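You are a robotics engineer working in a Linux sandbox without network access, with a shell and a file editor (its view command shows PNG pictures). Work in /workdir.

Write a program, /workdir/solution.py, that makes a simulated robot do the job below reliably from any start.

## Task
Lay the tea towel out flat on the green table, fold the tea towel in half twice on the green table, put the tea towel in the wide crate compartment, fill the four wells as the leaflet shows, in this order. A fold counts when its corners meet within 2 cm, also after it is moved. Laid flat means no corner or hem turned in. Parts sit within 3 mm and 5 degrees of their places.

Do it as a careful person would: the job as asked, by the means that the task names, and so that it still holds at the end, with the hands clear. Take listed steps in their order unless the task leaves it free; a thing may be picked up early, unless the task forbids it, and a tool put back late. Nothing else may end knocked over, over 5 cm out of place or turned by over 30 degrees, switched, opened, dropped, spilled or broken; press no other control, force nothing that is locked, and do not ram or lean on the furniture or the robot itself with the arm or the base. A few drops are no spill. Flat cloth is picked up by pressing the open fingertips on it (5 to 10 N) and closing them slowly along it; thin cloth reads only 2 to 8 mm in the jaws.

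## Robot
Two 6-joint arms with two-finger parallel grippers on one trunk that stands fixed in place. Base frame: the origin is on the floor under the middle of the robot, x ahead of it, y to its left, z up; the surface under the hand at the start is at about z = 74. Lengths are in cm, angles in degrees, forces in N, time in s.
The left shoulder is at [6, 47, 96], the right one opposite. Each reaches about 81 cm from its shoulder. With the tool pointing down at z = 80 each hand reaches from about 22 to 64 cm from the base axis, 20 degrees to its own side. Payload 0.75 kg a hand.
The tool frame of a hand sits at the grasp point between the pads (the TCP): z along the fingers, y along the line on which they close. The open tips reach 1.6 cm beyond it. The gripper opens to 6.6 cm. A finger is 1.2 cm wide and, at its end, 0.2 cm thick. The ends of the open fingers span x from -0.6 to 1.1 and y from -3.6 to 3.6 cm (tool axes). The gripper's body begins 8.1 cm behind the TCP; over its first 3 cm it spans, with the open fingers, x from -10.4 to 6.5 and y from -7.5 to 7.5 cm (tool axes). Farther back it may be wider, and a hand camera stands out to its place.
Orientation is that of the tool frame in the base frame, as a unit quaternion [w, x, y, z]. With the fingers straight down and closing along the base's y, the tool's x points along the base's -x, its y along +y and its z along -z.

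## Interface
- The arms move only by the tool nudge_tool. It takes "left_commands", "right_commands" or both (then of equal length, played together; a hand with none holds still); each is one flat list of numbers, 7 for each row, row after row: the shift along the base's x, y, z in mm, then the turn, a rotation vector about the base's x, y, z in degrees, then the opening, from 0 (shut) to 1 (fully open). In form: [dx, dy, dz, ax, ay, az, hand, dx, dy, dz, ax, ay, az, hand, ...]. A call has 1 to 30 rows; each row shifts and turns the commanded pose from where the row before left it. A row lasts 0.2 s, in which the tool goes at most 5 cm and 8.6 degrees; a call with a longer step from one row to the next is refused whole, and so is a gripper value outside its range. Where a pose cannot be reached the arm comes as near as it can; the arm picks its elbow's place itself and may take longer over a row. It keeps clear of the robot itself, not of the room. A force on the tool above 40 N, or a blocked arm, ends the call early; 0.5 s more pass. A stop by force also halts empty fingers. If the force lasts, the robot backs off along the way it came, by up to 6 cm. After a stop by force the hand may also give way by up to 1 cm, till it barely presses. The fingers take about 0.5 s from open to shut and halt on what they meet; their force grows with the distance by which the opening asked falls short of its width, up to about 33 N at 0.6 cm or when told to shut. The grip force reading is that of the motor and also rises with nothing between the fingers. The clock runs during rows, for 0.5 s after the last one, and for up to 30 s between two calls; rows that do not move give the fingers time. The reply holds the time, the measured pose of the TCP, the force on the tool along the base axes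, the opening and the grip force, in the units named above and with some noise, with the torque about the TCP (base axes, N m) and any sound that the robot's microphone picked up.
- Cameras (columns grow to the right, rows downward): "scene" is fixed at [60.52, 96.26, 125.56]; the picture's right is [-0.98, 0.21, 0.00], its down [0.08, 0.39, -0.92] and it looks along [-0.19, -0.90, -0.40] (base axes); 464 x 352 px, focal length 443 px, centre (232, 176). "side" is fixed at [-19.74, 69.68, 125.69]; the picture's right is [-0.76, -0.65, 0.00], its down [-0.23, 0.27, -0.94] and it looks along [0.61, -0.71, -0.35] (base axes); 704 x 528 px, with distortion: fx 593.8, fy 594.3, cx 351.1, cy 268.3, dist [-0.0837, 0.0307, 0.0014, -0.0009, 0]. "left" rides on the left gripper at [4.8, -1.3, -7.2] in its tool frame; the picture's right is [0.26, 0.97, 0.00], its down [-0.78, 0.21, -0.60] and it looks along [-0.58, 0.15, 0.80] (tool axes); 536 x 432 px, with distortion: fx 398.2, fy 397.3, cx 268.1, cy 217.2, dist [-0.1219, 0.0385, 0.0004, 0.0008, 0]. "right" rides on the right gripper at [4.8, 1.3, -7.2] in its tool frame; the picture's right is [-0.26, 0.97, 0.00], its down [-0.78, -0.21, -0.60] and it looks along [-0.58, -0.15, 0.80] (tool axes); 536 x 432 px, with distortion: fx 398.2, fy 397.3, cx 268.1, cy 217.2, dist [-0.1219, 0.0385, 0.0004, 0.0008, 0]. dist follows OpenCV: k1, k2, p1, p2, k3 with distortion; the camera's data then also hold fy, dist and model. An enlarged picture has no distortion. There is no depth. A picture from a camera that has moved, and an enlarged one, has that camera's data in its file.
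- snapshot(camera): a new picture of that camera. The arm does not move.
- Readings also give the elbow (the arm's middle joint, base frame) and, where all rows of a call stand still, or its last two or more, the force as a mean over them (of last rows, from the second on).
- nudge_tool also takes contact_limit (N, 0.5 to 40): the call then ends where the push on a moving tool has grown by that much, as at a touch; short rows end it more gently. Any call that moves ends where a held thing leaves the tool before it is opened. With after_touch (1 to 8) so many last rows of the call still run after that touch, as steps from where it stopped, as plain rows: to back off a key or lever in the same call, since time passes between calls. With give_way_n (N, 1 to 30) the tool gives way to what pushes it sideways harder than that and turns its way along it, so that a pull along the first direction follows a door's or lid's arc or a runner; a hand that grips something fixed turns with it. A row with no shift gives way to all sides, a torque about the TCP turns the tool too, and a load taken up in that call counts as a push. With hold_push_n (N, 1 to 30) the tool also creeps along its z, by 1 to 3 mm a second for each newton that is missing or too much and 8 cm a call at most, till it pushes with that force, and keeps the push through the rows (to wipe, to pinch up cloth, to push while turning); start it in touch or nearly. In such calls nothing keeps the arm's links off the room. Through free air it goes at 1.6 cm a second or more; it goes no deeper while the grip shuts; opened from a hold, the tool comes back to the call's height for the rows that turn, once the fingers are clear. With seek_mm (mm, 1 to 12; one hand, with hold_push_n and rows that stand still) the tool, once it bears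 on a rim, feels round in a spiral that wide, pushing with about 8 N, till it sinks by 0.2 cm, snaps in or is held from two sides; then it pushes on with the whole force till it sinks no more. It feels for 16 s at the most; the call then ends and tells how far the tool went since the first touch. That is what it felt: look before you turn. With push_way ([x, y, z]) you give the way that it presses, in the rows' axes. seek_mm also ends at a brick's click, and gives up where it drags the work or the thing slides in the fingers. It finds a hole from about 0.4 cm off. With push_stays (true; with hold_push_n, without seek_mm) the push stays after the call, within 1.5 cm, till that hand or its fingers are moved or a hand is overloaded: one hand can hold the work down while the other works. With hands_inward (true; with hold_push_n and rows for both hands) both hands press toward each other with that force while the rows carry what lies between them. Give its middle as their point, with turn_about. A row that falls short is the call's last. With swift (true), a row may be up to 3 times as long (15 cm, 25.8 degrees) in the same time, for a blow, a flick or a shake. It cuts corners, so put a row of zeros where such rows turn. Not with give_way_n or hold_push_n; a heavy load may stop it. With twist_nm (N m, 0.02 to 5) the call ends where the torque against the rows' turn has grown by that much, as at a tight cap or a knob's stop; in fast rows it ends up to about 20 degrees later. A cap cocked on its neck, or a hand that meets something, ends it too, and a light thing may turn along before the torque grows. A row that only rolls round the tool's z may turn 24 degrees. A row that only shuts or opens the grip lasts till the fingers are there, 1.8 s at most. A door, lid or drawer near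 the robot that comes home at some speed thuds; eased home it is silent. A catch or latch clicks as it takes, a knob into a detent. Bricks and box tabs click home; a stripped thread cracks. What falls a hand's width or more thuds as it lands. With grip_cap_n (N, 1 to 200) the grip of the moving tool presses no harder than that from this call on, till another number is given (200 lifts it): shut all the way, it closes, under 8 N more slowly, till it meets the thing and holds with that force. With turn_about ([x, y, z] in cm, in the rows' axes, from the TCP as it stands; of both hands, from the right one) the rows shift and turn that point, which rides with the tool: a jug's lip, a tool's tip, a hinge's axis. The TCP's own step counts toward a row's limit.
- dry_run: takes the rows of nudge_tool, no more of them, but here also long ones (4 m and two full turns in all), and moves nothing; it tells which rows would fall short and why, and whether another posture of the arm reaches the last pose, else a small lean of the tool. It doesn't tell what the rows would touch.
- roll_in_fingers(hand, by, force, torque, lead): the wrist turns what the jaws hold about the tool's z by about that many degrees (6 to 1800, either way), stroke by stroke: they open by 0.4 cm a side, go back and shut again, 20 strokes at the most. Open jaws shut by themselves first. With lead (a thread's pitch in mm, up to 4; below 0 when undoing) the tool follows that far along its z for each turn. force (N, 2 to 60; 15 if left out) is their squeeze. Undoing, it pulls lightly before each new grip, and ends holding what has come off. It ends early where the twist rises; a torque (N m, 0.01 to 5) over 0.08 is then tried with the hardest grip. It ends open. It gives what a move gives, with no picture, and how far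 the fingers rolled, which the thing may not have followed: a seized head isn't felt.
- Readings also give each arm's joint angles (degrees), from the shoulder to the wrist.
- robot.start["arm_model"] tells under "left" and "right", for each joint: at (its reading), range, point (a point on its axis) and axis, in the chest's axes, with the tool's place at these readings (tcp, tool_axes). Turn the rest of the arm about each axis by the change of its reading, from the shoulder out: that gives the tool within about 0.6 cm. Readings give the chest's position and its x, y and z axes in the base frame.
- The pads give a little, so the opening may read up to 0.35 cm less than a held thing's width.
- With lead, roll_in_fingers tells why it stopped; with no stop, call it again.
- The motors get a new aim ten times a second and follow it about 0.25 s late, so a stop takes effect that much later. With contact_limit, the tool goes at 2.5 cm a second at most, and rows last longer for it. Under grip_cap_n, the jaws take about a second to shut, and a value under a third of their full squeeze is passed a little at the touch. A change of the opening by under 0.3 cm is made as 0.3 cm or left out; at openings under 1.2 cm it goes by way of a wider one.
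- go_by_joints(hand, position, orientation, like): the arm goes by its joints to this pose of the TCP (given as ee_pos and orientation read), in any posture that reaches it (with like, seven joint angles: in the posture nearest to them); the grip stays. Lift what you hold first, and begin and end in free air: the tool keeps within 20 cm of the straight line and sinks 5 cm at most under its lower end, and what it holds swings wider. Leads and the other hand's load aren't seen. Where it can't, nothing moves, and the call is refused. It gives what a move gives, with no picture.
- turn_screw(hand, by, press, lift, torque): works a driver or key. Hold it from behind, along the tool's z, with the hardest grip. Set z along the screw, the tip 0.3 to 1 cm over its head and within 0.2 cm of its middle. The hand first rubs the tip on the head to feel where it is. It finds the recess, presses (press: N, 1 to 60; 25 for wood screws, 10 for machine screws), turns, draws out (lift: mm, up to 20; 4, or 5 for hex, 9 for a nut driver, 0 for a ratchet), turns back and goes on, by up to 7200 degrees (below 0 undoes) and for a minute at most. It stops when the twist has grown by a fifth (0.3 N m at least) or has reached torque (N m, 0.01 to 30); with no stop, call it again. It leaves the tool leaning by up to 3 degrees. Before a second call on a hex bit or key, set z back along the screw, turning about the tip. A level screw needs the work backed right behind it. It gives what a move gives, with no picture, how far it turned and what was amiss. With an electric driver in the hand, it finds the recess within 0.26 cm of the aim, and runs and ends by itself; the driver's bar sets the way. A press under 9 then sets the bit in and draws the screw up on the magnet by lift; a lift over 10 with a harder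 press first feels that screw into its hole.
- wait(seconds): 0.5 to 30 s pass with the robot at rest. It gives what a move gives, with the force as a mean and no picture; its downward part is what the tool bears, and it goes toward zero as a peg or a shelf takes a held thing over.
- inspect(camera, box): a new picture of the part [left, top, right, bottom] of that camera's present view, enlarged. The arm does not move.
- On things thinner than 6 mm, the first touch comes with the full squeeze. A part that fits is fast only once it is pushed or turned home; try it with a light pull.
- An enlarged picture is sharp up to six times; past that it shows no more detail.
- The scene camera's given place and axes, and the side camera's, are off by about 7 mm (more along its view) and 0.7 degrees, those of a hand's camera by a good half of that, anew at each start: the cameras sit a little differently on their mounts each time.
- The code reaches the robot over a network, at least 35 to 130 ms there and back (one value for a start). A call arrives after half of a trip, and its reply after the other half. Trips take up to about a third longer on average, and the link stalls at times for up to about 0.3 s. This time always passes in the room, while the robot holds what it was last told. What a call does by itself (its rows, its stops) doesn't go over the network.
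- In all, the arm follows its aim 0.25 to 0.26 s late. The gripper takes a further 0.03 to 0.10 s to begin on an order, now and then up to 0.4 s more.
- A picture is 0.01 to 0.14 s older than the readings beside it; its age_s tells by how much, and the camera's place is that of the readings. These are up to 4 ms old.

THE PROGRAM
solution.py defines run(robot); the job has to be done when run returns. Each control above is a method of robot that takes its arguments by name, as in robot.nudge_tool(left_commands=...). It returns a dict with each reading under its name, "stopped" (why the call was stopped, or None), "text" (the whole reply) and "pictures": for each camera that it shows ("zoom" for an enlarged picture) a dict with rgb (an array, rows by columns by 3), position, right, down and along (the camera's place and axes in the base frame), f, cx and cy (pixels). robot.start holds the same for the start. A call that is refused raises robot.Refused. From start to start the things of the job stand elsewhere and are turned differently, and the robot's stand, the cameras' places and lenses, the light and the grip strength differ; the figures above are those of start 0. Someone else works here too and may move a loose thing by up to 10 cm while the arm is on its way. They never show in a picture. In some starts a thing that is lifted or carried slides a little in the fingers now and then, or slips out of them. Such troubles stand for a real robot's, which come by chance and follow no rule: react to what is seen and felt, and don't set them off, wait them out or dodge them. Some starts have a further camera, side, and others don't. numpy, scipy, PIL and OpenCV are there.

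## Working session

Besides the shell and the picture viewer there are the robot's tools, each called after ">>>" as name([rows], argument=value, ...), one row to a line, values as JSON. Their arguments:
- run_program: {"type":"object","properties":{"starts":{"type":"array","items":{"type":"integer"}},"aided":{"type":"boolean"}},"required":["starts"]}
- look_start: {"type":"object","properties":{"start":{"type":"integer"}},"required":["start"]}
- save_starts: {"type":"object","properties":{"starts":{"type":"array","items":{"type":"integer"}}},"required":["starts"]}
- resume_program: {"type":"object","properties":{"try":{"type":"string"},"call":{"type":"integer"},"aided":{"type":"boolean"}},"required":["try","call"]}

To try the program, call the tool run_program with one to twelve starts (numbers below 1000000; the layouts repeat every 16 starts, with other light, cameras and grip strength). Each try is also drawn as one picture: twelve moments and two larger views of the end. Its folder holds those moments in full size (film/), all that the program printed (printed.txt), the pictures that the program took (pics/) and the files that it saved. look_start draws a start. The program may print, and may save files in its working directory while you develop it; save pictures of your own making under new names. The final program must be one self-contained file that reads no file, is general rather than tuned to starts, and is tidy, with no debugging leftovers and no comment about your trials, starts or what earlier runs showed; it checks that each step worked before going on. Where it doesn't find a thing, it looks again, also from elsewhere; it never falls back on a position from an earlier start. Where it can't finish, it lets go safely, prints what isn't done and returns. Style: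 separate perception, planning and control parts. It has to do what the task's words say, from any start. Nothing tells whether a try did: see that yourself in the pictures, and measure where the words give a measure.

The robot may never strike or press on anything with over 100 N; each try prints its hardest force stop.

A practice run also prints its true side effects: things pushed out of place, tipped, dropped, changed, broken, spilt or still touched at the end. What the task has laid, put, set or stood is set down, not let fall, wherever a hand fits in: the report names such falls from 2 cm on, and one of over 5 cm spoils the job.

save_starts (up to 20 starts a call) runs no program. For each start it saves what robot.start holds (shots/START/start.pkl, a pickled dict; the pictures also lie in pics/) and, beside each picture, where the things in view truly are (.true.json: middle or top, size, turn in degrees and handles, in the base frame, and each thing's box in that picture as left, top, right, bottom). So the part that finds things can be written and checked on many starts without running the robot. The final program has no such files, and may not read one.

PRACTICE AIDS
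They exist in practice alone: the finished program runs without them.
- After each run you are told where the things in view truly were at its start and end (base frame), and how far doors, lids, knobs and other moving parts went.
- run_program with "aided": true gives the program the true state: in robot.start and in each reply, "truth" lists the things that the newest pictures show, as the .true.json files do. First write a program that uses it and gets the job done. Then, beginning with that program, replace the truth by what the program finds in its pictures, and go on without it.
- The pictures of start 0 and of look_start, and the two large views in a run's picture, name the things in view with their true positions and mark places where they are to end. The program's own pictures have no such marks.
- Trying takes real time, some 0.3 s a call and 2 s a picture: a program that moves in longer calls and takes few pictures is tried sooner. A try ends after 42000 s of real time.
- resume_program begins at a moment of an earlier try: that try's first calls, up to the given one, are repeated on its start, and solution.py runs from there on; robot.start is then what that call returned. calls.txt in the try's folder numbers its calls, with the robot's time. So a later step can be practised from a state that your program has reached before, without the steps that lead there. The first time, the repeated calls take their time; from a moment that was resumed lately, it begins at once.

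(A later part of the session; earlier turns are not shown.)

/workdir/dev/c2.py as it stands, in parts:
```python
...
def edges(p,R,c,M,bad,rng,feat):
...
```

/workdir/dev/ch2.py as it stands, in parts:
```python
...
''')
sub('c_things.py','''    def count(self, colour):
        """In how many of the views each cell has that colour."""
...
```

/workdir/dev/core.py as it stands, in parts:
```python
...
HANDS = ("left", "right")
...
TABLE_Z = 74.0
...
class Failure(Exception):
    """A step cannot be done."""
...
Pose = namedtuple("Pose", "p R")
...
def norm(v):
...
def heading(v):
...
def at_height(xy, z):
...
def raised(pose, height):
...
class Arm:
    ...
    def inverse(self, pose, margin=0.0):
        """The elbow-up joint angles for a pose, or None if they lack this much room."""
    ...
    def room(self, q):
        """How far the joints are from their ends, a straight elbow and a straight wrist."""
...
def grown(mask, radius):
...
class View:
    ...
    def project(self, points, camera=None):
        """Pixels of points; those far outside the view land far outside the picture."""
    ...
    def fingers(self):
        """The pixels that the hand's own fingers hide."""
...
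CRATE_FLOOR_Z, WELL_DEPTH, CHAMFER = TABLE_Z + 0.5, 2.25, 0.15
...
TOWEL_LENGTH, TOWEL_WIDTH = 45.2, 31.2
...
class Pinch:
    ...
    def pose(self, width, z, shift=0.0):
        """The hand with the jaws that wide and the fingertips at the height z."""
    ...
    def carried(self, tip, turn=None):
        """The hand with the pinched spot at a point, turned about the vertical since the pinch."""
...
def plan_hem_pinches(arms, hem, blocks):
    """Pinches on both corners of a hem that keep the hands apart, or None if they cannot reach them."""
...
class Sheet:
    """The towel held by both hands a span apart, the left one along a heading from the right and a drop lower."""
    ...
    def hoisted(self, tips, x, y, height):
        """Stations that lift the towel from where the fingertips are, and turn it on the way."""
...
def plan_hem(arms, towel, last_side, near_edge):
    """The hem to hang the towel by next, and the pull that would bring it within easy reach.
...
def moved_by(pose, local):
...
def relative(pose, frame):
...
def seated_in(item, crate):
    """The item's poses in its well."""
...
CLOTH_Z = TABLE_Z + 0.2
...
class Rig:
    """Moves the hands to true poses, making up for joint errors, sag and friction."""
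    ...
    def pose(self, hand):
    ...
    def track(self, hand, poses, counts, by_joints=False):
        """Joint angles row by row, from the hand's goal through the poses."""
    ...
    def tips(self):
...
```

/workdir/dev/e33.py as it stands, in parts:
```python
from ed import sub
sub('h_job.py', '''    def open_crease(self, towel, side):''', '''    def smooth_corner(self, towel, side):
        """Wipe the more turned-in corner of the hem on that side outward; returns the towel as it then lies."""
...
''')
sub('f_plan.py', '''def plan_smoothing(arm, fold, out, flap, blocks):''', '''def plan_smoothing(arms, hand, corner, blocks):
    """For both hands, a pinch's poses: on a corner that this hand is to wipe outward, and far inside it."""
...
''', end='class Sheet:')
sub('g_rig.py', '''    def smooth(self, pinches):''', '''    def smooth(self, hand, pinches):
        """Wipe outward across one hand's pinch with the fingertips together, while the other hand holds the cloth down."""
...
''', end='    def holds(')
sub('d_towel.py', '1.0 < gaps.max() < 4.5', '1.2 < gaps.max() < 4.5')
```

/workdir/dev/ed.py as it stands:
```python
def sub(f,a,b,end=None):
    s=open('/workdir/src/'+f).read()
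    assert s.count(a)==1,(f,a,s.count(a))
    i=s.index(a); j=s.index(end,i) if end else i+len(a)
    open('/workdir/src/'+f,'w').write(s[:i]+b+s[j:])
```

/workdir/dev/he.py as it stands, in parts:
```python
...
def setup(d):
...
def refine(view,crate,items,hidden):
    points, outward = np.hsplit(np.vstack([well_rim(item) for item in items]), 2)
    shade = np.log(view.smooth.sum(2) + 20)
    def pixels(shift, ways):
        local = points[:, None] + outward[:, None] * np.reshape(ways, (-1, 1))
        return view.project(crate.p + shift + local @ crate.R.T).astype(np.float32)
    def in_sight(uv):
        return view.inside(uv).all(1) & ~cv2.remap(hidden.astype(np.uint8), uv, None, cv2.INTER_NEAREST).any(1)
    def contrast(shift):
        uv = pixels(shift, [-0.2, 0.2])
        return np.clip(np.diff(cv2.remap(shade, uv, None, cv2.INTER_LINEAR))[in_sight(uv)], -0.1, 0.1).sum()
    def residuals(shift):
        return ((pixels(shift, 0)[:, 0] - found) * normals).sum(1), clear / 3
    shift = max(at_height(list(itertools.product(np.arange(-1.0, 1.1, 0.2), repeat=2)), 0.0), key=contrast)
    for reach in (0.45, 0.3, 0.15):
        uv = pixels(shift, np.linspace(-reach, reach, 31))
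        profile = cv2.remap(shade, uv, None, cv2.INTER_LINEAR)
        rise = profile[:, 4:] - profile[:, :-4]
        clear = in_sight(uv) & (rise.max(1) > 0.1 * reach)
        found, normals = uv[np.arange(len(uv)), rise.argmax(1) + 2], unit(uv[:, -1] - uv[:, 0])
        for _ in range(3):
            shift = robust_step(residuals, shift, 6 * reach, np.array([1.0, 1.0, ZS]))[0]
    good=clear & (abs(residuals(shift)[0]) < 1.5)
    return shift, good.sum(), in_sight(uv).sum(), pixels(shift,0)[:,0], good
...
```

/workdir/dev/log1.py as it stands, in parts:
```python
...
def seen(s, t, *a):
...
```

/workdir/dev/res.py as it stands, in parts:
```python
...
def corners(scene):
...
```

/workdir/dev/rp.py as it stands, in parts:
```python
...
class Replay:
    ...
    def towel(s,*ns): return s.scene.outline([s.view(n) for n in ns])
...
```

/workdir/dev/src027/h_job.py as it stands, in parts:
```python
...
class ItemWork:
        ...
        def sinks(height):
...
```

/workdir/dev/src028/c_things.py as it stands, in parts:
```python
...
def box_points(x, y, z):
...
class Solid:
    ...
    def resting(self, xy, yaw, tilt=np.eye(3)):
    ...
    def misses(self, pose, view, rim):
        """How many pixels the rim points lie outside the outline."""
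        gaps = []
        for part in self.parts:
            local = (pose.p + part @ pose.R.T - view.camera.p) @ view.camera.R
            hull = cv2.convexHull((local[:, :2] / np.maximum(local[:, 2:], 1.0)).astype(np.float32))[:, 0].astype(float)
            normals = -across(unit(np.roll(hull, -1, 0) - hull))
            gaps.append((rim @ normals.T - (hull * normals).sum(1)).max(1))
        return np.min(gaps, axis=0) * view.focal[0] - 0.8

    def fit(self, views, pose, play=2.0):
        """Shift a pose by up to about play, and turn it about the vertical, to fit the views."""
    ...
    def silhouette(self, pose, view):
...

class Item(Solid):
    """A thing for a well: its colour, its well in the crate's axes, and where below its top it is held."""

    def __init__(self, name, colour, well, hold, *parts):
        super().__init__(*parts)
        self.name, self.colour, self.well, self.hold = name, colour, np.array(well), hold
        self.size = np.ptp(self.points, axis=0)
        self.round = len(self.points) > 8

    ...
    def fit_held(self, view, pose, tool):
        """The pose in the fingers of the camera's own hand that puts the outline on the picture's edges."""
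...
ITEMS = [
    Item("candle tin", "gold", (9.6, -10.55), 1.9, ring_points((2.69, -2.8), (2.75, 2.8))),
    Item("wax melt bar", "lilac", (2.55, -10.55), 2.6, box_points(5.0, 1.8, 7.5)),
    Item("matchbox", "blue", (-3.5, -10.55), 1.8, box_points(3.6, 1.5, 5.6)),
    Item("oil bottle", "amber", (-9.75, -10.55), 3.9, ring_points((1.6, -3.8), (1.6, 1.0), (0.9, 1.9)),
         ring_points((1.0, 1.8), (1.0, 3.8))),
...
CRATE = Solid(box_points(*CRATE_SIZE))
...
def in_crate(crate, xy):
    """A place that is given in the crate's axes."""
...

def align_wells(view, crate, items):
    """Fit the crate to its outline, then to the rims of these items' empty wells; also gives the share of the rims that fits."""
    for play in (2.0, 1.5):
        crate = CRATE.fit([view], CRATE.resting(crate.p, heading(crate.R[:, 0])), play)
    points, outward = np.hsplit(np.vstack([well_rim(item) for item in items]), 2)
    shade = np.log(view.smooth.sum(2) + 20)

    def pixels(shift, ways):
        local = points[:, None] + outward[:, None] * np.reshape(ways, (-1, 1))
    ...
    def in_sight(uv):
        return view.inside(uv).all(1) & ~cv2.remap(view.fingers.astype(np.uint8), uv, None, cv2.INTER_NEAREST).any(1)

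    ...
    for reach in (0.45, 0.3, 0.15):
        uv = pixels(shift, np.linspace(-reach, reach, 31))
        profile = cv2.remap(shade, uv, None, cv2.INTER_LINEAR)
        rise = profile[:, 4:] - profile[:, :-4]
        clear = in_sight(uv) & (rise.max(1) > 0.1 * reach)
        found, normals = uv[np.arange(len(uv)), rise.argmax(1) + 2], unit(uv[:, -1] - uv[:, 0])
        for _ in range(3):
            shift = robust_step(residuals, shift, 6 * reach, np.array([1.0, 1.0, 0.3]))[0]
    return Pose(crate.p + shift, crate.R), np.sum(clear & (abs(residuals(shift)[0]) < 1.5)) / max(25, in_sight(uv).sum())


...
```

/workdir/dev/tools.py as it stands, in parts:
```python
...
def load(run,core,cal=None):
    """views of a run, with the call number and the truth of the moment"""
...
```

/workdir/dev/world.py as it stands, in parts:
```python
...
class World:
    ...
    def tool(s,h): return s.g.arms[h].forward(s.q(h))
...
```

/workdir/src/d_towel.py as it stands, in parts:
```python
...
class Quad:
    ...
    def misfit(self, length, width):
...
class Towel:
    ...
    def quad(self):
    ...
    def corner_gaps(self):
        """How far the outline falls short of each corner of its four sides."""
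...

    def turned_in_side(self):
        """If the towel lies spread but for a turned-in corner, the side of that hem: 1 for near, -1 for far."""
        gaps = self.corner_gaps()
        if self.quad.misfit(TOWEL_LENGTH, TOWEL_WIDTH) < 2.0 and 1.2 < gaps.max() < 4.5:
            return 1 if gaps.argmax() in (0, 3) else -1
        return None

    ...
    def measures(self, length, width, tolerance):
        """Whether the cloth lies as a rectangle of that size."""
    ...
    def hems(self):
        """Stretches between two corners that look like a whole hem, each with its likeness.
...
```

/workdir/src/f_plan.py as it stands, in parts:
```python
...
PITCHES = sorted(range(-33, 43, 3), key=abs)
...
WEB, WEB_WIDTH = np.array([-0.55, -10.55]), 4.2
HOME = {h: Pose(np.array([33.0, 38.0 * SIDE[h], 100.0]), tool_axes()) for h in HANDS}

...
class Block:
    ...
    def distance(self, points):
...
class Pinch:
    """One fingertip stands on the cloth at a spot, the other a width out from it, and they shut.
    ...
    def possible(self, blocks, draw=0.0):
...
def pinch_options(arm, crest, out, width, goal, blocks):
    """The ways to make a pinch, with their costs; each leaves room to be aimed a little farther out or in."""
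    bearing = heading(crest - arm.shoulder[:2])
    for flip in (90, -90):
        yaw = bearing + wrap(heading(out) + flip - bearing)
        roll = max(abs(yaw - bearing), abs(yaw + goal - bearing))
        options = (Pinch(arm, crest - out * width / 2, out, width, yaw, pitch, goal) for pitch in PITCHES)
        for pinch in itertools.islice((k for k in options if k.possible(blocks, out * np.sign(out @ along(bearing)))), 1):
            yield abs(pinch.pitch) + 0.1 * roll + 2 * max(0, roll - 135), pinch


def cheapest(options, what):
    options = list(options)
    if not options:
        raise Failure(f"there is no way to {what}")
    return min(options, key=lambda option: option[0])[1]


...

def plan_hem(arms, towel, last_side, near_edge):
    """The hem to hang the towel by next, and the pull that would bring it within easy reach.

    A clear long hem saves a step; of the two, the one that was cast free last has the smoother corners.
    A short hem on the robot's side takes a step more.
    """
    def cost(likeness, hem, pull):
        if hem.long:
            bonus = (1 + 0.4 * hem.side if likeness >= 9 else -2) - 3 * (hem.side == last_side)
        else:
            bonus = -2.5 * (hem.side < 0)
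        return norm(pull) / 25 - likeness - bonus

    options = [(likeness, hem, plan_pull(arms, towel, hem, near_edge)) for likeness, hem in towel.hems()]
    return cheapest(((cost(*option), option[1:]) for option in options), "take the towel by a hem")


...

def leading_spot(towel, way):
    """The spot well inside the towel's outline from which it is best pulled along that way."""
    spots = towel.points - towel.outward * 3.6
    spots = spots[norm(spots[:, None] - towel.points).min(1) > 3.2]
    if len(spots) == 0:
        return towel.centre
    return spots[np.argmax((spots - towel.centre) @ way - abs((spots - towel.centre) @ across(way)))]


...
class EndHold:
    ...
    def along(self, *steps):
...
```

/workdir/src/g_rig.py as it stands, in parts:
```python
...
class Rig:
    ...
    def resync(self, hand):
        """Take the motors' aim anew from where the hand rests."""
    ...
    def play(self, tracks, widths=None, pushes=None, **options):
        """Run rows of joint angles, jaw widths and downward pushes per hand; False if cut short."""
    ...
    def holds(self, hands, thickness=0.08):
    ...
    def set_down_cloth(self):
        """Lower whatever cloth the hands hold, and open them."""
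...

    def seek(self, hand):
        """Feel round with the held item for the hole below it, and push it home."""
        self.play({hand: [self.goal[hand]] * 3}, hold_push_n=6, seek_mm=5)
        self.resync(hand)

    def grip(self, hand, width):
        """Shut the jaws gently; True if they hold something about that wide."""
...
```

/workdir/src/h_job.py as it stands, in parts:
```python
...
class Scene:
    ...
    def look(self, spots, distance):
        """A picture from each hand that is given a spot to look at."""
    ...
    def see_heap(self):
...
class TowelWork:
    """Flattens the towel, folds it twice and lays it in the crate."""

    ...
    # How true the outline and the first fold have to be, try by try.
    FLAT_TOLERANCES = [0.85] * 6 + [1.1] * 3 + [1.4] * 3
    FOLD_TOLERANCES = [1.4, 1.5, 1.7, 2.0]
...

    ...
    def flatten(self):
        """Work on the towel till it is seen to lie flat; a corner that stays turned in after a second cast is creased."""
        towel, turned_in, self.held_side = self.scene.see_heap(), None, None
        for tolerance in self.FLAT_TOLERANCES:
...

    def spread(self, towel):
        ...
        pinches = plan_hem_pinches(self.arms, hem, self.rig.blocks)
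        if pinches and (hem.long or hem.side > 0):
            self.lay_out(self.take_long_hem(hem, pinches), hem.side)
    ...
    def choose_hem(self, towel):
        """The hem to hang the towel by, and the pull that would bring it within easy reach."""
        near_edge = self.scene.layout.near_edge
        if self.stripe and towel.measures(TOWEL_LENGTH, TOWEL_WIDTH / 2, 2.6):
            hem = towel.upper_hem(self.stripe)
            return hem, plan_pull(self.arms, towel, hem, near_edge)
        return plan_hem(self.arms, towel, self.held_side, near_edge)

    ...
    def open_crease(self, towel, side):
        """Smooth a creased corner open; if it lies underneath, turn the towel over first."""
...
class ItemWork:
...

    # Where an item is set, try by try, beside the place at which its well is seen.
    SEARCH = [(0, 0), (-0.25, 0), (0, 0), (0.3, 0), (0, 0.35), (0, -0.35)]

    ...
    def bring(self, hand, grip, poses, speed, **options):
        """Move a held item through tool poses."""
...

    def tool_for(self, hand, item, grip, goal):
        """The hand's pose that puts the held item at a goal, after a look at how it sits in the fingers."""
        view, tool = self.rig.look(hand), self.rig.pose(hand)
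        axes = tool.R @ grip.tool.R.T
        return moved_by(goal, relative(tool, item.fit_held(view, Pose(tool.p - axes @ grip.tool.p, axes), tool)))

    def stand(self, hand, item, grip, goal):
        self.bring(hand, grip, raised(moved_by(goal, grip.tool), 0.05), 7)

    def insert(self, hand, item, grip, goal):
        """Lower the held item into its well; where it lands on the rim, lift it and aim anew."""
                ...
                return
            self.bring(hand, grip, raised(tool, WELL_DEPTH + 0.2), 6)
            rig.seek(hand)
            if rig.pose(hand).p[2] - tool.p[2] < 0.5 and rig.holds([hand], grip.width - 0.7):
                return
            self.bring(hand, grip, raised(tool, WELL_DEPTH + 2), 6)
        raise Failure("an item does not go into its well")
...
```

View /workdir/view/a.png

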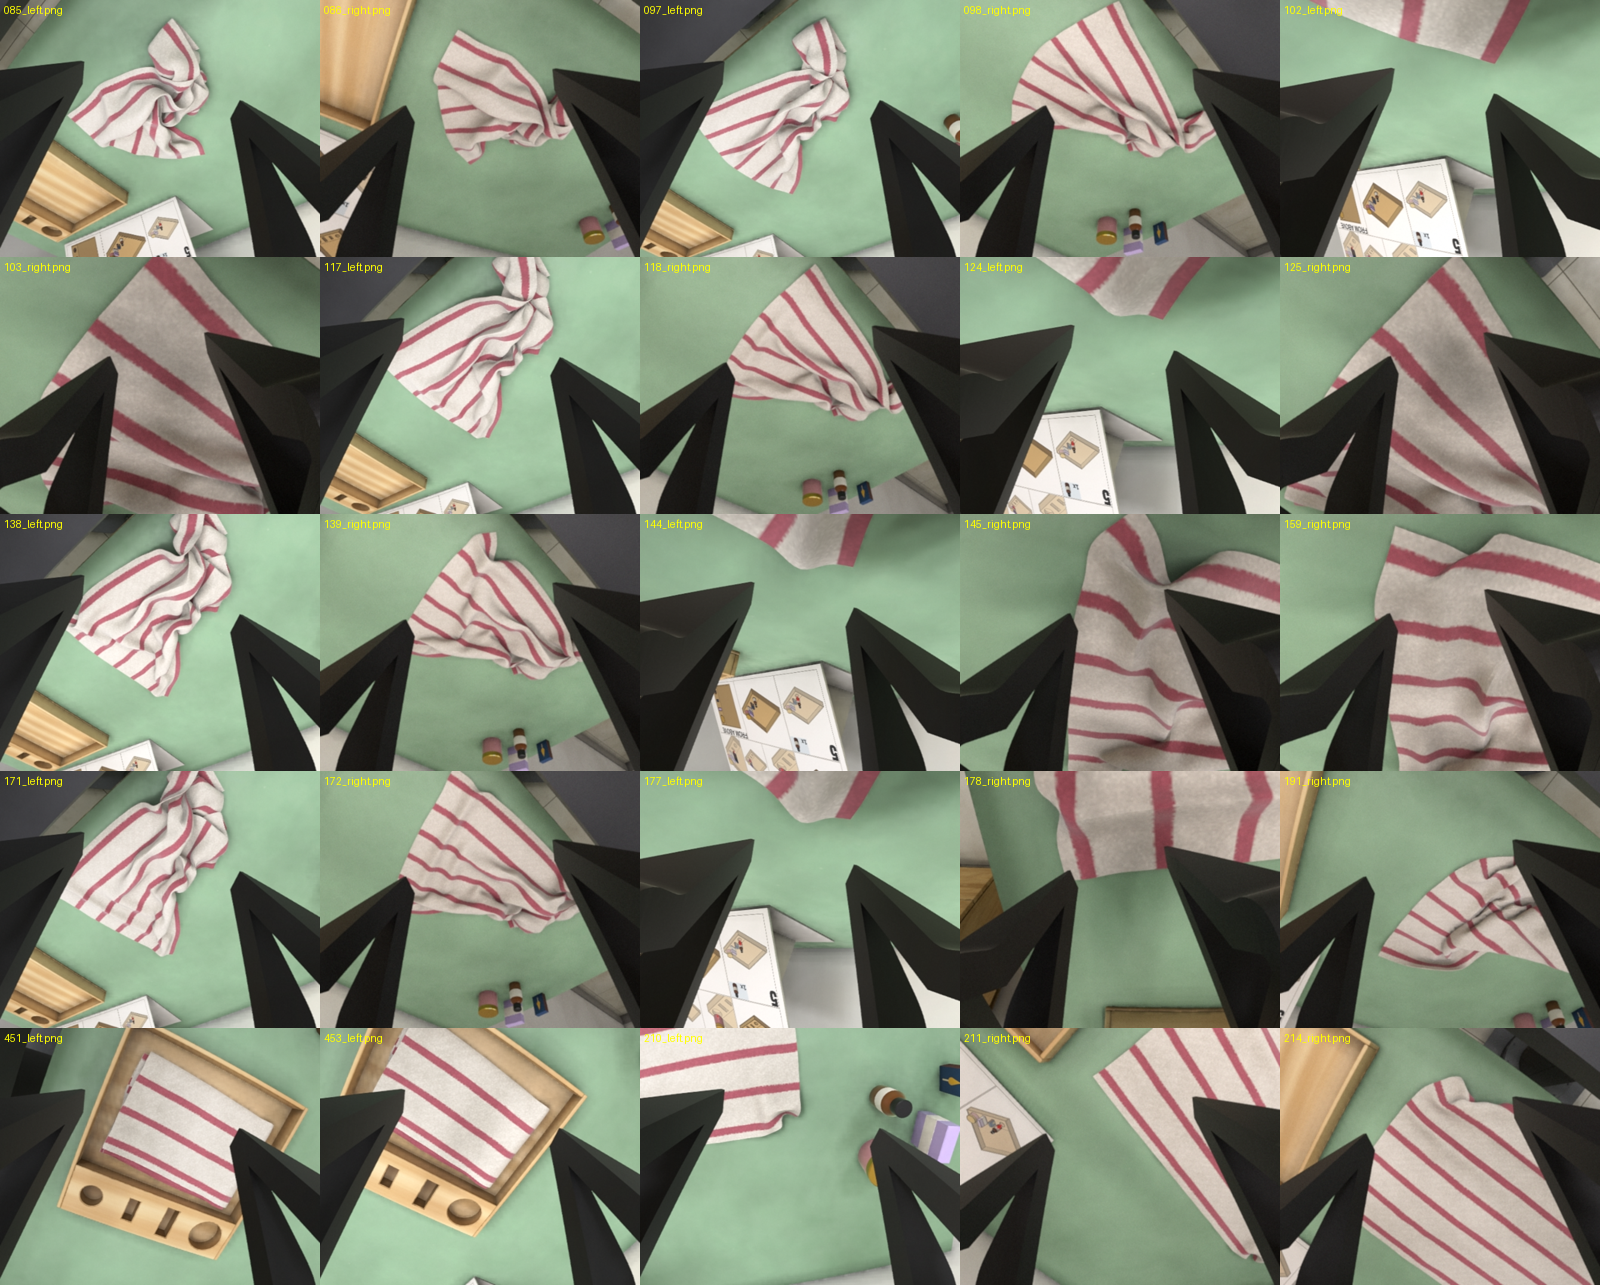

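```bash
cd /workdir/dev; cat > r198b.py <<'E'
from rp import *
R=Replay('033',198)
class Bot:
    start=R.start
rig=Rig(Bot); rig.arms=R.arms; rig.blocks=R.blocks
for ns in ((97,98),(117,118,120),(138,139,141),(171,172,174)):
    t=R.towel(*ns); hem,pull=plan_hem(R.arms,t,None,R.scene.layout.near_edge); P=plan_hem_pinches(R.arms,hem,R.blocks)
    print(ns,[(h,k.spot,round(k.yaw),k.pitch,round(k.goal)) for h,k in P.items()])
    for h,k in P.items():
        q=R.arms[h].inverse(k.pose(0.4,CLOTH_Z+2.5)); rig.goal[h]=q; print('  ',h,q,R.arms[h].room(q))
    (x,y),(left,right)=R.scene.layout.hanging,(P[h] for h in HANDS)
    span=min(hem.length+1,TOWEL_WIDTH)-0.5-left.insets[1]-right.insets[1]
    sheet,top=Sheet(P,span,180,left.insets[0]-right.insets[0]),TOWEL_LENGTH-right.insets[0]+3
    try:
        st=sheet.hoisted(rig.tips(),x,y,top)
        for h,k in P.items():
            poses=[k.carried(*s[h]) for s in st]; tr=rig.track(h,poses,[3]*len(poses),True); print('   ok',h,np.array(tr)[2::9].round(0).tolist())
    except Failure as e: print('  FAIL',e)
E
python3 r198b.py | cut -c1-250
```

```text
(97, 98) [('left', array([47.75, -6.77]), -60, 30, 150), ('right', array([28.03, -7.06]), 42, 0, 179)]
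   left [ 48.64  62.29  44.83   8.44  43.71 -16.29] 7.710501984064052
   right [63.47 36.66 90.73  0.   52.62 21.08] 30.707568760871283
   ok left [[50.0, 59.0, 37.0, 0.0, 66.0, 4.0], [50.0, 41.0, 38.0, 0.0, 91.0, 50.0], [59.0, 24.0, 41.0, 0.0, 82.0, 104.0], [66.0, 30.0, 41.0, 0.0, 46.0, 156.0]]
  FAIL the right hand cannot reach [ 54. -15. 121.]
(117, 118, 120) [('left', array([47.91, -7.61]), -52, 30, 142), ('right', array([27.64, -8.34]), 55, 0, 166)]
   left [50.47 63.22 42.96  1.29 43.84 -2.48] 6.783500854950589
   right [63.41 34.06 95.8   0.   50.15  8.03] 33.24397029591273
   ok left [[50.0, 60.0, 35.0, 0.0, 67.0, 12.0], [51.0, 42.0, 35.0, 0.0, 92.0, 56.0], [60.0, 25.0, 39.0, 0.0, 82.0, 107.0], [66.0, 30.0, 41.0, 0.0, 46.0, 156.0]]
  FAIL the right hand cannot reach [ 54. -15. 121.]
(138, 139, 141) [('left', array([47.76, -7.65]), -66, 33, 144), ('right', array([28.38, -9.87]), 29, 0, 192)]
   left [ 47.96  63.57  43.34  14.56  42.34 -26.21] 6.42818581756498
   right [61.11 33.83 96.23  0.   49.94 31.85] 33.46133295196174
   ok left [[50.0, 58.0, 41.0, -0.0, 60.0, -1.0], [51.0, 42.0, 36.0, 0.0, 90.0, 43.0], [60.0, 26.0, 37.0, 0.0, 83.0, 94.0], [66.0, 31.0, 37.0, 0.0, 49.0, 144.0]]
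  FAIL the right hand cannot reach [ 54. -15. 121.]
(171, 172, 174) [('left', array([49.68, -7.75]), -51, 33, 141), ('right', array([30.46, -9.82]), -73, 0, 138)]
   left [49.43 64.56 41.33  1.32 41.13 -2.34] 5.438326806039598
   right [ 58.18  31.14 101.45   0.    47.41 130.84] 36.068967260138805
   ok left [[50.0, 60.0, 36.0, 0.0, 62.0, 13.0], [51.0, 42.0, 36.0, 0.0, 88.0, 57.0], [60.0, 27.0, 36.0, 0.0, 81.0, 107.0], [66.0, 30.0, 40.0, 0.0, 46.0, 156.0]]
   ok right [[54.0, 23.0, 102.0, 0.0, 55.0, 112.0], [40.0, 13.0, 83.0, 0.0, 84.0, 58.0], [33.0, 24.0, 36.0, 0.0, 101.0, 9.0], [34.0, 21.0, 41.0, -0.0, 73.0, -31.0]]
```

```bash
cd /workdir/dev; cp -r ../src ../src_033; cat ed.py; cat > e34.py <<'E'
from ed import sub
S='/workdir/src/'
# ---- no seek
sub(S+'g_rig.py','''    def seek(self, hand):
        """Feel round with the held item for the hole below it, and push it home."""
        self.play({hand: [self.goal[hand]] * 3}, hold_push_n=6, seek_mm=5)
        self.resync(hand)

''','')
sub(S+'h_job.py','''            self.bring(hand, grip, raised(tool, WELL_DEPTH + 0.2), 6)
            rig.seek(hand)
            if rig.pose(hand).p[2] - tool.p[2] < 0.5 and rig.holds([hand], grip.width - 0.7):
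                return
''','')
# ---- wrist roll
sub(S+'f_plan.py','''HOME = {h:''','''# The bearing from its shoulder at which each hand holds the hanging towel.
HANGING_BEARING = {"left": -65, "right": 32}
HOME = {h:''')
sub(S+'f_plan.py','abs(yaw + goal - bearing))','abs(yaw + goal - HANGING_BEARING[arm.hand]))')
# ---- pulls
s=open(S+'f_plan.py').read(); a=s.index('def plan_hem(arms'); b=s.index('def leading_spot')
s=s[:a]+'''def free_shifts(towel, blocks, near_edge):
    """The shifts by which the towel can slide without leaving the table or coming up against a thing."""
    nearest = min(0.0, near_edge + 4 - towel.points[:, 0].min())
    shifts = np.array([(0, 0), *itertools.product(np.arange(nearest, 10), range(-25, 26))])
    outlines = at_height(towel.points[::10] + shifts[:, None], TABLE_Z + 0.5)
    gaps = np.array([block.distance(outlines).min(1) for block in blocks])
    return shifts[(gaps >= np.minimum(gaps[:, :1], 2.5)).all(0)]


def plan_pull(arms, hem, shifts):
    """The shift after which both hands reach a hem's corners with ease, or by how much they still do not."""
    reaches = {"left": 55 if hem.long else 57, "right": 54}
    beyond = np.max([norm(hem.corners[h].p + shifts - arms[h].shoulder[:2]) - reaches[h] for h in HANDS], axis=0)
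    best = np.argmin(norm(shifts) + 4 * np.maximum(beyond, 0))
    return shifts[best], beyond[best]


def plan_hem(arms, towel, last_side, shifts):
    """The hem to hang the towel by next, and the pull that would bring it within easy reach.

    A clear long hem saves a step; of the two, the one that was cast free last has the smoother corners.
    A short hem on the robot's side takes a step more, and any short hem would undo a towel that lies spread.
    """
    def option(likeness, hem):
        pull, beyond = plan_pull(arms, hem, shifts)
        if hem.long:
            bonus = (1 + 0.4 * hem.side if likeness >= 9 else -2) - 3 * (hem.side == last_side)
        else:
            bonus = -2.5 * (hem.side < 0) - 5 * towel.is_spread()
        return norm(pull) / 25 + max(0.0, beyond - 14) - likeness - bonus, (hem, pull)

    return cheapest(itertools.starmap(option, towel.hems()), "take the towel by a hem")


'''+s[b:]
open(S+'f_plan.py','w').write(s)
sub(S+'d_towel.py','''    def turned_in_side(self):''','''    def is_spread(self):
        """Whether all four hems lie open, whatever the corners do."""
        return self.quad.misfit(TOWEL_LENGTH, TOWEL_WIDTH) < 2.0 and self.corner_gaps().max() < 7.0

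    def turned_in_side(self):''')
sub(S+'d_towel.py','if self.quad.misfit(TOWEL_LENGTH, TOWEL_WIDTH) < 2.0 and 1.2 < gaps.max() < 4.5:','if self.is_spread() and 1.2 < gaps.max() < 4.5:')
sub(S+'h_job.py','[0.85] * 6 + [1.1] * 3','[0.85] * 12 + [1.1] * 3')
s=open(S+'h_job.py').read(); a=s.index('        towel, turned_in, self.held_side = self.scene.see_heap()'); b=s.index('        if pinches and (hem.long or hem.side > 0):')
s=s[:a]+'''        towel, turned_in, failed, self.held_side = self.scene.see_heap(), None, False, None
        for tolerance in self.FLAT_TOLERANCES:
            if towel.measures(TOWEL_LENGTH, TOWEL_WIDTH, tolerance):
                return
            side = towel.turned_in_side()
            creased, turned_in = side and side == turned_in and not failed, side or turned_in
            try:
                towel, failed = self.open_crease(towel, side) if creased else self.spread(towel, failed), False
            except Failure:
                self.rig.set_down_cloth()
                towel, failed = self.scene.see_heap(), True
        raise Failure("the towel does not lie flat")

    def spread(self, towel, with_ease):
        """Hang the towel by a hem and lay it out, or prepare for that; returns the towel as it then lies."""
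        hem, pull = self.choose_hem(towel)
        pinches = None if with_ease and norm(pull) > 7 else plan_hem_pinches(self.arms, hem, self.rig.blocks)
'''+s[b:]
open(S+'h_job.py','w').write(s)
sub(S+'h_job.py','''        near_edge = self.scene.layout.near_edge
        if self.stripe''','''        shifts = free_shifts(towel, self.rig.blocks, self.scene.layout.near_edge)
        if self.stripe''')
sub(S+'h_job.py','plan_pull(self.arms, towel, hem, near_edge)','plan_pull(self.arms, hem, shifts)[0]')
sub(S+'h_job.py','plan_hem(self.arms, towel, self.held_side, near_edge)','plan_hem(self.arms, towel, self.held_side, shifts)')
E
python3 e34.py && ./build.sh && sed -i 's/plan_hem(R.arms,t,\(None\|last\),R.scene.layout.near_edge)/plan_hem(R.arms,t,\1,free_shifts(t,R.blocks,R.scene.layout.near_edge))/' r198.py r198b.py r203.py && python3 r198b.py | cut -c1-200; python3 r203.py | grep -A5 '^265' | cut -c1-200; python3 -c "
import pickle;s=pickle.load(open('/workdir/shots/198/start.pkl','rb'));print(s['arm_model']['left']['range'],s['arm_model']['right']['range'])"
```

```text
def sub(f,a,b,end=None):
    s=open('/workdir/src/'+f).read()
    assert s.count(a)==1,(f,a,s.count(a))
    i=s.index(a); j=s.index(end,i) if end else i+len(a)
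    open('/workdir/src/'+f,'w').write(s[:i]+b+s[j:])
265 quad [[28.9, -19.8], [59.4, -21.7], [60.5, 23.9], [28.8, 24.6]] L [45.69 44.41] W [30.56 31.66] gaps [1.8  0.36 0.27 0.4 ] rag 1.80 side 1
True -1 [array([60.28, 23.74]), array([ 59.32, -21.4 ])] [-4.5 -1. ] True
right [32.45 -0.89 74.6 ] [27.95 -1.89 74.6 ] 5
False 1 [array([29.26, 24.46]), array([60.28, 23.74])] [ -4.5 -25. ] False
right [ 40.97 -17.6   74.6 ] [ 36.47 -42.6   74.6 ] 18
279 quad [[28.3, -27.6], [58.4, -29.4], [59.5, 16.3], [28.0, 17.1]] L [45.72 44.7 ] W [30.11 31.49] gaps [1.31 0.35 0.37 0.35] rag 1.31 side 1
[[-175.0, 175.0], [-104.0, 70.0], [0.0, 0.0], [2.0, 178.0], [-175.0, 175.0], [-105.0, 126.0], [-175.0, 175.0]] [[-175.0, 175.0], [-104.0, 70.0], [0.0, 0.0], [2.0, 178.0], [-175.0, 175.0], [-105.0, 126.0], [-175.0, 175.0]]Traceback (most recent call last):
  File "/workdir/dev/e34.py", line 4, in <module>
    sub(S+'g_rig.py','''    def seek(self, hand):
    ~~~^^^^^^^^^^^^^^^^^^^^^^^^^^^^^^^^^^^^^^^^^^
            """Feel round with the held item for the hole below it, and push it home."""
            ^^^^^^^^^^^^^^^^^^^^^^^^^^^^^^^^^^^^^^^^^^^^^^^^^^^^^^^^^^^^^^^^^^^^^^^^^^^^
    ...<2 lines>...
    
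    
    ''','')
    ^^^^^^^
  File "/workdir/dev/ed.py", line 2, in sub
    s=open('/workdir/src/'+f).read()
      ~~~~^^^^^^^^^^^^^^^^^^^
FileNotFoundError: [Errno 2] No such file or directory: '/workdir/src//workdir/src/g_rig.py'
```

```bash
cd /workdir/dev; sed -i "s/sub(S+/sub(/" e34.py; cat >> e34.py <<'E'
# ---- wells seen past the held item
sub('c_things.py','''def align_wells(view, crate, items):''','''def fit_wells(view, crate, items, hidden):
    """The crate's shift that puts the rims of these items' empty wells on the picture's edges.

    Also gives, for each point of the rims that is in sight, whether it fits.
    """
''',end='    points, outward = np.hsplit(np.vstack([well_rim')
sub('c_things.py','cv2.remap(view.fingers.astype(np.uint8), uv','cv2.remap(hidden.astype(np.uint8), uv')
sub('c_things.py','''    return Pose(crate.p + shift, crate.R), np.sum(clear & (abs(residuals(shift)[0]) < 1.5)) / max(25, in_sight(uv).sum())
''','''    return shift, (clear & (abs(residuals(shift)[0]) < 1.5))[in_sight(uv)]


def align_wells(view, crate, items):
    """Fit the crate to its outline, then to the rims of these items' empty wells; also gives the share of the rims that fits."""
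    for play in (2.0, 1.5):
        crate = CRATE.fit([view], CRATE.resting(crate.p, heading(crate.R[:, 0])), play)
    shift, fitting = fit_wells(view, crate, items, view.fingers)
    return Pose(crate.p + shift, crate.R), fitting.sum() / max(25, len(fitting))


def wells_shift(view, crate, items, in_front):
    """How far the wells lie off the crate's pose, if enough of their rims shows past the things in front."""
    hidden = view.fingers | grown(np.any([solid.silhouette(pose, view) for solid, pose in in_front], axis=0), 5)
    shift, fitting = fit_wells(view, crate, items, hidden)
    return shift * (fitting.sum() >= max(10, 0.6 * len(fitting)) and norm(shift) < 0.7)
''')
sub('c_things.py','''        for part in self.parts:
            uv = view.project(pose.p + part @ pose.R.T)
            ring =''','''        for part in self.parts if self.round else [box_points(*self.size - BEVEL)]:
            uv = view.project(pose.p + part @ pose.R.T)
            ring =''')
sub('c_things.py','''class Item(Solid):''','''# By how much their rounded edges make the boxes look smaller.
BEVEL = 0.1


class Item(Solid):''')
sub('h_job.py','''    def tool_for(self, hand, item, grip, goal):''','''    def tool_for(self, hand, item, grip, goal):
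        """The hand's pose that puts the held item at a goal in the crate, after a look at the item and the wells."""
        scene, view, tool = self.scene, self.rig.look(hand), self.rig.pose(hand)
        axes = tool.R @ grip.tool.R.T
        held = item.fit_held(view, Pose(tool.p - axes @ grip.tool.p, axes), tool)
        seated = [(other, scene.places[other]) for other in ITEMS if other not in scene.empty_wells]
        shift = wells_shift(view, scene.crate, scene.empty_wells, seated + [(item, held)])
        return moved_by(Pose(goal.p + shift, goal.R), relative(tool, held))

''',end='    def stand(self')
E
python3 e34.py && ./build.sh && sed -i 's/plan_hem(R.arms,t,\(None\|last\),R.scene.layout.near_edge)/plan_hem(R.arms,t,\1,free_shifts(t,R.blocks,R.scene.layout.near_edge))/' r198.py r198b.py r203.py && python3 r198b.py | cut -c1-200; python3 r203.py | grep -A5 '^265' | cut -c1-200
cat > he3.py <<'E'
import he,core
from he import *
for bevel in map(float,sys.argv[1:]):
    core.BEVEL=bevel; R=[]
    for d in D:
        view,tool,item,held,crate,true=setup(d)
        old=held.p-at_height(in_crate(crate,item.well),crate.p[2])-true
        shift=wells_shift(view,crate,[i for i in ITEMS if i.name not in d['done']],[(IT[n],seated_in(IT[n],crate)[0]) for n in d['done']]+[(item,held)])
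        R.append((d['name'],d['run'],old,old-shift,(old-shift)@tool.R,norm(shift)>0))
    for name in IT:
        rr=list({r[1]:r for r in reversed(R) if r[0]==name}.values()); o,n,t=(np.array([r[k] for r in rr]) for k in (2,3,4))
        print(bevel,name[:6],'old',o.mean(0),o.std(0),'new',n.mean(0),n.std(0),'tool',t.mean(0),t.std(0),'used',sum(r[5] for r in rr),len(rr))
E
python3 he3.py 0.1 & python3 he3.py 0.16 > /tmp/h3; wait; cat /tmp/h3
```

```text
(97, 98) [('left', array([47.57, -6.37]), -72, 33, 150), ('right', array([28.67, -5.93]), -102, 9, 179)]
   left [ 46.17  62.33  45.85  20.45  43.44 -37.55] 7.667567394745106
   right [ 64.51  41.23  82.07  -2.36  65.46 167.27] 7.73411118058047
   ok left [[50.0, 59.0, 38.0, -0.0, 66.0, -8.0], [50.0, 41.0, 38.0, 0.0, 91.0, 38.0], [59.0, 26.0, 37.0, 0.0, 85.0, 92.0], [66.0, 32.0, 37.0, 0.0, 49.0, 144.0]]
   ok right [[60.0, 26.0, 96.0, 0.0, 57.0, 143.0], [45.0, 13.0, 83.0, 0.0, 84.0, 75.0], [35.0, 24.0, 36.0, 0.0, 102.0, 11.0], [34.0, 23.0, 38.0, -0.0, 77.0, -43.0]]
(117, 118, 120) [('left', array([47.53, -6.82]), -76, 36, 142), ('right', array([27.64, -8.34]), 55, 0, 166)]
   left [ 45.41  62.95  45.81  26.53  42.43 -46.01] 7.05137585953905
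   right [63.41 34.06 95.8   0.   50.15  8.03] 33.24397029591273
   ok left [[50.0, 57.0, 41.0, -0.0, 62.0, -12.0], [51.0, 42.0, 36.0, 0.0, 92.0, 32.0], [60.0, 24.0, 41.0, 0.0, 81.0, 83.0], [66.0, 31.0, 39.0, 0.0, 48.0, 132.0]]
  FAIL the right hand cannot reach [ 55. -15. 121.]
(138, 139, 141) [('left', array([47.76, -7.65]), -66, 33, 144), ('right', array([29.4, -8.5]), -103, 0, 192)]
   left [ 47.96  63.57  43.34  14.56  42.34 -26.21] 6.42818581756498
   right [ 61.19  33.18  97.49   0.    49.32 163.94] 11.064228400737136
   ok left [[50.0, 58.0, 41.0, -0.0, 60.0, -1.0], [51.0, 42.0, 37.0, 0.0, 89.0, 43.0], [60.0, 26.0, 39.0, 0.0, 82.0, 94.0], [66.0, 31.0, 37.0, 0.0, 49.0, 144.0]]
   ok right [[57.0, 24.0, 101.0, 0.0, 55.0, 141.0], [43.0, 12.0, 86.0, 0.0, 83.0, 69.0], [34.0, 23.0, 39.0, 0.0, 101.0, 2.0], [34.0, 23.0, 40.0, -0.0, 75.0, -55.0]]
(171, 172, 174) [('left', array([49.45, -7.38]), -63, 36, 141), ('right', array([30.46, -9.82]), -73, 0, 138)]
   left [ 46.85  63.38  44.94  15.5   37.8  -25.57] 6.6212359330468615
   right [ 58.18  31.14 101.45   0.    47.41 130.84] 36.068967260138805
   ok left [[50.0, 60.0, 36.0, 0.0, 62.0, 1.0], [51.0, 42.0, 36.0, 0.0, 87.0, 45.0], [60.0, 27.0, 38.0, 0.0, 80.0, 95.0], [66.0, 32.0, 37.0, 0.0, 50.0, 144.0]]
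   ok right [[54.0, 23.0, 102.0, 0.0, 55.0, 112.0], [40.0, 13.0, 83.0, 0.0, 84.0, 58.0], [33.0, 24.0, 36.0, 0.0, 101.0, 9.0], [34.0, 21.0, 41.0, -0.0, 73.0, -31.0]]
265 quad [[28.9, -19.8], [59.4, -21.7], [60.5, 23.9], [28.8, 24.6]] L [45.69 44.41] W [30.56 31.66] gaps [1.8  0.36 0.27 0.4 ] rag 1.80 side 1
True -1 [array([60.28, 23.74]), array([ 59.32, -21.4 ])] [-4.5 -1. ] True
right [32.45 -0.89 74.6 ] [27.95 -1.89 74.6 ] 5
True -1 [array([60.28, 23.74]), array([ 59.32, -21.4 ])] [-4.5 -1. ] True
right [32.45 -0.89 74.6 ] [27.95 -1.89 74.6 ] 5
279 quad [[28.3, -27.6], [58.4, -29.4], [59.5, 16.3], [28.0, 17.1]] L [45.72 44.7 ] W [30.11 31.49] gaps [1.31 0.35 0.37 0.35] rag 1.31 side 1
0.1 candle old [-0.04  0.03 -0.06] [ 0.09  0.09  0.13] new [-0.04  0.03 -0.06] [ 0.09  0.09  0.13] tool [ 0.05  0.02  0.06] [ 0.09  0.09  0.13] used 0 20
0.1 wax me old [-0.09  0.15 -0.00] [ 0.11  0.16  0.10] new [-0.10  0.08 -0.02] [ 0.07  0.15  0.09] tool [ 0.11 -0.01  0.02] [ 0.12  0.12  0.09] used 20 20
0.1 matchb old [-0.02  0.15 -0.03] [ 0.10  0.12  0.15] new [-0.03  0.06 -0.03] [ 0.08  0.09  0.11] tool [ 0.04 -0.05  0.03] [ 0.10  0.07  0.11] used 18 18
0.1 oil bo old [ 0.03  0.13 -0.05] [ 0.13  0.13  0.12] new [ 0.02  0.09 -0.05] [ 0.13  0.11  0.12] tool [ 0.00  0.10  0.05] [ 0.14  0.09  0.12] used 9 17
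0.16 candle old [-0.04  0.03 -0.06] [ 0.09  0.09  0.13] new [-0.04  0.03 -0.06] [ 0.09  0.09  0.13] tool [ 0.05  0.02  0.06] [ 0.09  0.09  0.13] used 0 20
0.16 wax me old [-0.09  0.17  0.10] [ 0.11  0.20  0.12] new [-0.10  0.10  0.08] [ 0.07  0.19  0.12] tool [ 0.18 -0.01 -0.08] [ 0.13  0.13  0.12] used 20 20
0.16 matchb old [-0.02  0.18  0.11] [ 0.10  0.13  0.14] new [-0.04  0.09  0.11] [ 0.08  0.11  0.10] tool [ 0.11 -0.05 -0.11] [ 0.09  0.07  0.10] used 18 18
0.16 oil bo old [ 0.03  0.13 -0.05] [ 0.13  0.13  0.12] new [ 0.02  0.09 -0.05] [ 0.13  0.11  0.12] tool [ 0.00  0.10  0.05] [ 0.14  0.09  0.12] used 9 17
```

```bash
cd /workdir/dev; cat > e35.py <<'E'
from ed import sub
sub('f_plan.py','''        roll = max(abs(yaw - bearing)''','''        roll = max(abs(yaw - bearing), abs(yaw + goal - bearing))
        turn = np.clip(yaw + goal, HANGING_BEARING[arm.hand] - WRIST_ROLL, HANGING_BEARING[arm.hand] + WRIST_ROLL) - yaw
        options = (Pinch(arm, crest - out * width / 2, out, width, yaw, pitch, turn) for pitch in PITCHES)
        for pinch in itertools.islice((k for k in options if k.possible(blocks, out * np.sign(out @ along(bearing)))), 1):
            yield abs(pinch.pitch) + 0.1 * roll + 2 * max(0, roll - 135) + 2 * abs(goal - turn), pinch


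''',end='def cheapest(')
sub('f_plan.py','''# The bearing from its shoulder at which each hand holds the hanging towel.
HANGING_BEARING = {"left": -65, "right": 32}''','''# The bearing from its shoulder at which each hand holds the hanging towel, and how far the wrist can roll from there.
HANGING_BEARING, WRIST_ROLL = {"left": -65, "right": 32}, 168''')
sub('c_things.py','BEVEL = 0.1','BEVEL = 0.05')
sub('h_job.py','SEARCH = [(0, 0), (-0.25, 0), (0, 0), (0.3, 0), (0, 0.35), (0, -0.35)]','SEARCH = np.add([-0.14, 0.04], [(0, 0), (0, 0), (-0.22, 0), (0.25, 0), (0, 0.3), (0, -0.3)])')
sub('h_job.py','beside the place at which its well is seen.','beside the place at which its well is seen; the hand drifts outward as it sinks.')
E
python3 e35.py && ./build.sh && python3 r198b.py | cut -c1-200; cat wall.sh; time ./wall.sh 2>&1 | tail -20 | cut -c1-200
```

```text
(97, 98) [('left', array([47.75, -6.77]), -60, 30, 150), ('right', array([28.67, -5.93]), -102, 9, 179)]
   left [ 48.64  62.29  44.83   8.44  43.71 -16.29] 7.710501984064052
   right [ 64.51  41.23  82.07  -2.36  65.46 167.27] 7.73411118058047
   ok left [[50.0, 59.0, 38.0, 0.0, 66.0, 4.0], [50.0, 41.0, 38.0, 0.0, 91.0, 50.0], [59.0, 26.0, 36.0, 0.0, 86.0, 104.0], [66.0, 30.0, 40.0, 0.0, 46.0, 156.0]]
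   ok right [[60.0, 26.0, 96.0, 0.0, 57.0, 143.0], [45.0, 13.0, 83.0, 0.0, 84.0, 75.0], [35.0, 24.0, 36.0, 0.0, 102.0, 11.0], [34.0, 23.0, 38.0, -0.0, 77.0, -43.0]]
(117, 118, 120) [('left', array([47.91, -7.61]), -52, 30, 142), ('right', array([27.64, -8.34]), 55, 0, 145)]
   left [50.47 63.22 42.96  1.29 43.84 -2.48] 6.783500854950589
   right [63.41 34.06 95.8   0.   50.15  8.03] 33.24397029591273
   ok left [[50.0, 60.0, 35.0, 0.0, 67.0, 12.0], [51.0, 42.0, 35.0, 0.0, 92.0, 56.0], [60.0, 25.0, 39.0, 0.0, 82.0, 107.0], [66.0, 30.0, 41.0, 0.0, 46.0, 156.0]]
   ok right [[59.0, 25.0, 99.0, 0.0, 56.0, -11.0], [45.0, 11.0, 85.0, 0.0, 84.0, -69.0], [34.0, 20.0, 40.0, -0.0, 100.0, -122.0], [34.0, 21.0, 40.0, -0.0, 75.0, -166.0]]
(138, 139, 141) [('left', array([47.76, -7.65]), -66, 33, 144), ('right', array([29.4, -8.5]), -103, 0, 192)]
   left [ 47.96  63.57  43.34  14.56  42.34 -26.21] 6.42818581756498
   right [ 61.19  33.18  97.49   0.    49.32 163.94] 11.064228400737136
   ok left [[50.0, 58.0, 41.0, -0.0, 60.0, -1.0], [51.0, 42.0, 37.0, 0.0, 89.0, 43.0], [60.0, 26.0, 39.0, 0.0, 82.0, 94.0], [66.0, 31.0, 37.0, 0.0, 49.0, 144.0]]
   ok right [[57.0, 24.0, 101.0, 0.0, 55.0, 141.0], [43.0, 12.0, 86.0, 0.0, 83.0, 69.0], [34.0, 23.0, 39.0, 0.0, 101.0, 2.0], [34.0, 23.0, 40.0, -0.0, 75.0, -55.0]]
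(171, 172, 174) [('left', array([49.68, -7.75]), -51, 33, 141), ('right', array([30.46, -9.82]), -73, 0, 138)]
   left [49.43 64.56 41.33  1.32 41.13 -2.34] 5.438326806039598
   right [ 58.18  31.14 101.45   0.    47.41 130.84] 36.068967260138805
   ok left [[50.0, 60.0, 36.0, 0.0, 62.0, 13.0], [51.0, 42.0, 36.0, 0.0, 88.0, 57.0], [60.0, 27.0, 36.0, 0.0, 81.0, 107.0], [66.0, 30.0, 40.0, 0.0, 46.0, 156.0]]
   ok right [[54.0, 23.0, 102.0, 0.0, 55.0, 112.0], [40.0, 13.0, 83.0, 0.0, 84.0, 58.0], [33.0, 24.0, 36.0, 0.0, 101.0, 9.0], [34.0, 21.0, 41.0, -0.0, 73.0, -31.0]]
#!/bin/bash
export OMP_NUM_THREADS=1 OPENBLAS_NUM_THREADS=1; cd /workdir/dev
python3 world.py 0 1 2 3 4 5 6 7 "$@" > /tmp/a.txt 2>&1 &  python3 world.py 8 9 10 11 12 13 14 15 "$@" > /tmp/b.txt 2>&1; wait; cat /tmp/a.txt /tmp/b.txt | sed 's/Not done.*//' | cut -c1-260
== start 11
  Failure t=77 the oil bottle is not where it was ['run', 'clear_table', 'shift', 'transfer', 'pick']
  t 653 cpu 19 calls 294 pics 77 [26, 104, 187, 210, 260, 433, 484, 543, 600] {}
  crate [-0.4  0.1] wells [0.11, 0.12, 0.13, 0.13]
== start 12
  t 628 cpu 18 calls 289 pics 74 [26, 92, 171, 195, 245, 417, 467, 523, 575] {}
  crate [-0.4  0.1] wells [0.1, 0.11, 0.1, 0.15]
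== start 13
  Failure t=97 the right hand cannot slide the towel ['flatten', 'spread', 'pull_nearer', 'plan_towel_slide', 'plan_skid']
  Failure t=97 the left hand cannot slide the towel ['flatten', 'spread', 'pull_nearer', 'plan_towel_slide', 'plan_skid']
  t 644 cpu 18 calls 293 pics 74 [26, 92, 175, 199, 248, 425, 477, 534, 590] {}
  crate [-0.4  0.1] wells [0.17, 0.12, 0.14, 0.15]
== start 14
  limit pack left [ 54.16  46.68  26.49 -10.47 127.43 -27.05]
  limit pack left [ 54.19  46.8   26.16 -10.54 127.75 -27.57]
  t 650 cpu 17 calls 295 pics 74 [26, 94, 178, 202, 251, 425, 476, 537, 594] {('well wax melt bar', 'oil bottle'): 0.5}
  crate [-0.4  0.1] wells [0.14, 0.2, 0.22, 0.14]
== start 15
  t 605 cpu 16 calls 272 pics 71 [26, 78, 141, 164, 214, 387, 438, 495, 552] {('well matchbox', 'oil bottle'): 0.6}
  crate [-0.4  0.1] wells [0.12, 0.12, 0.1, 0.16]
real	2m29.507s
user	4m49.175s
sys	0m4.979s
```

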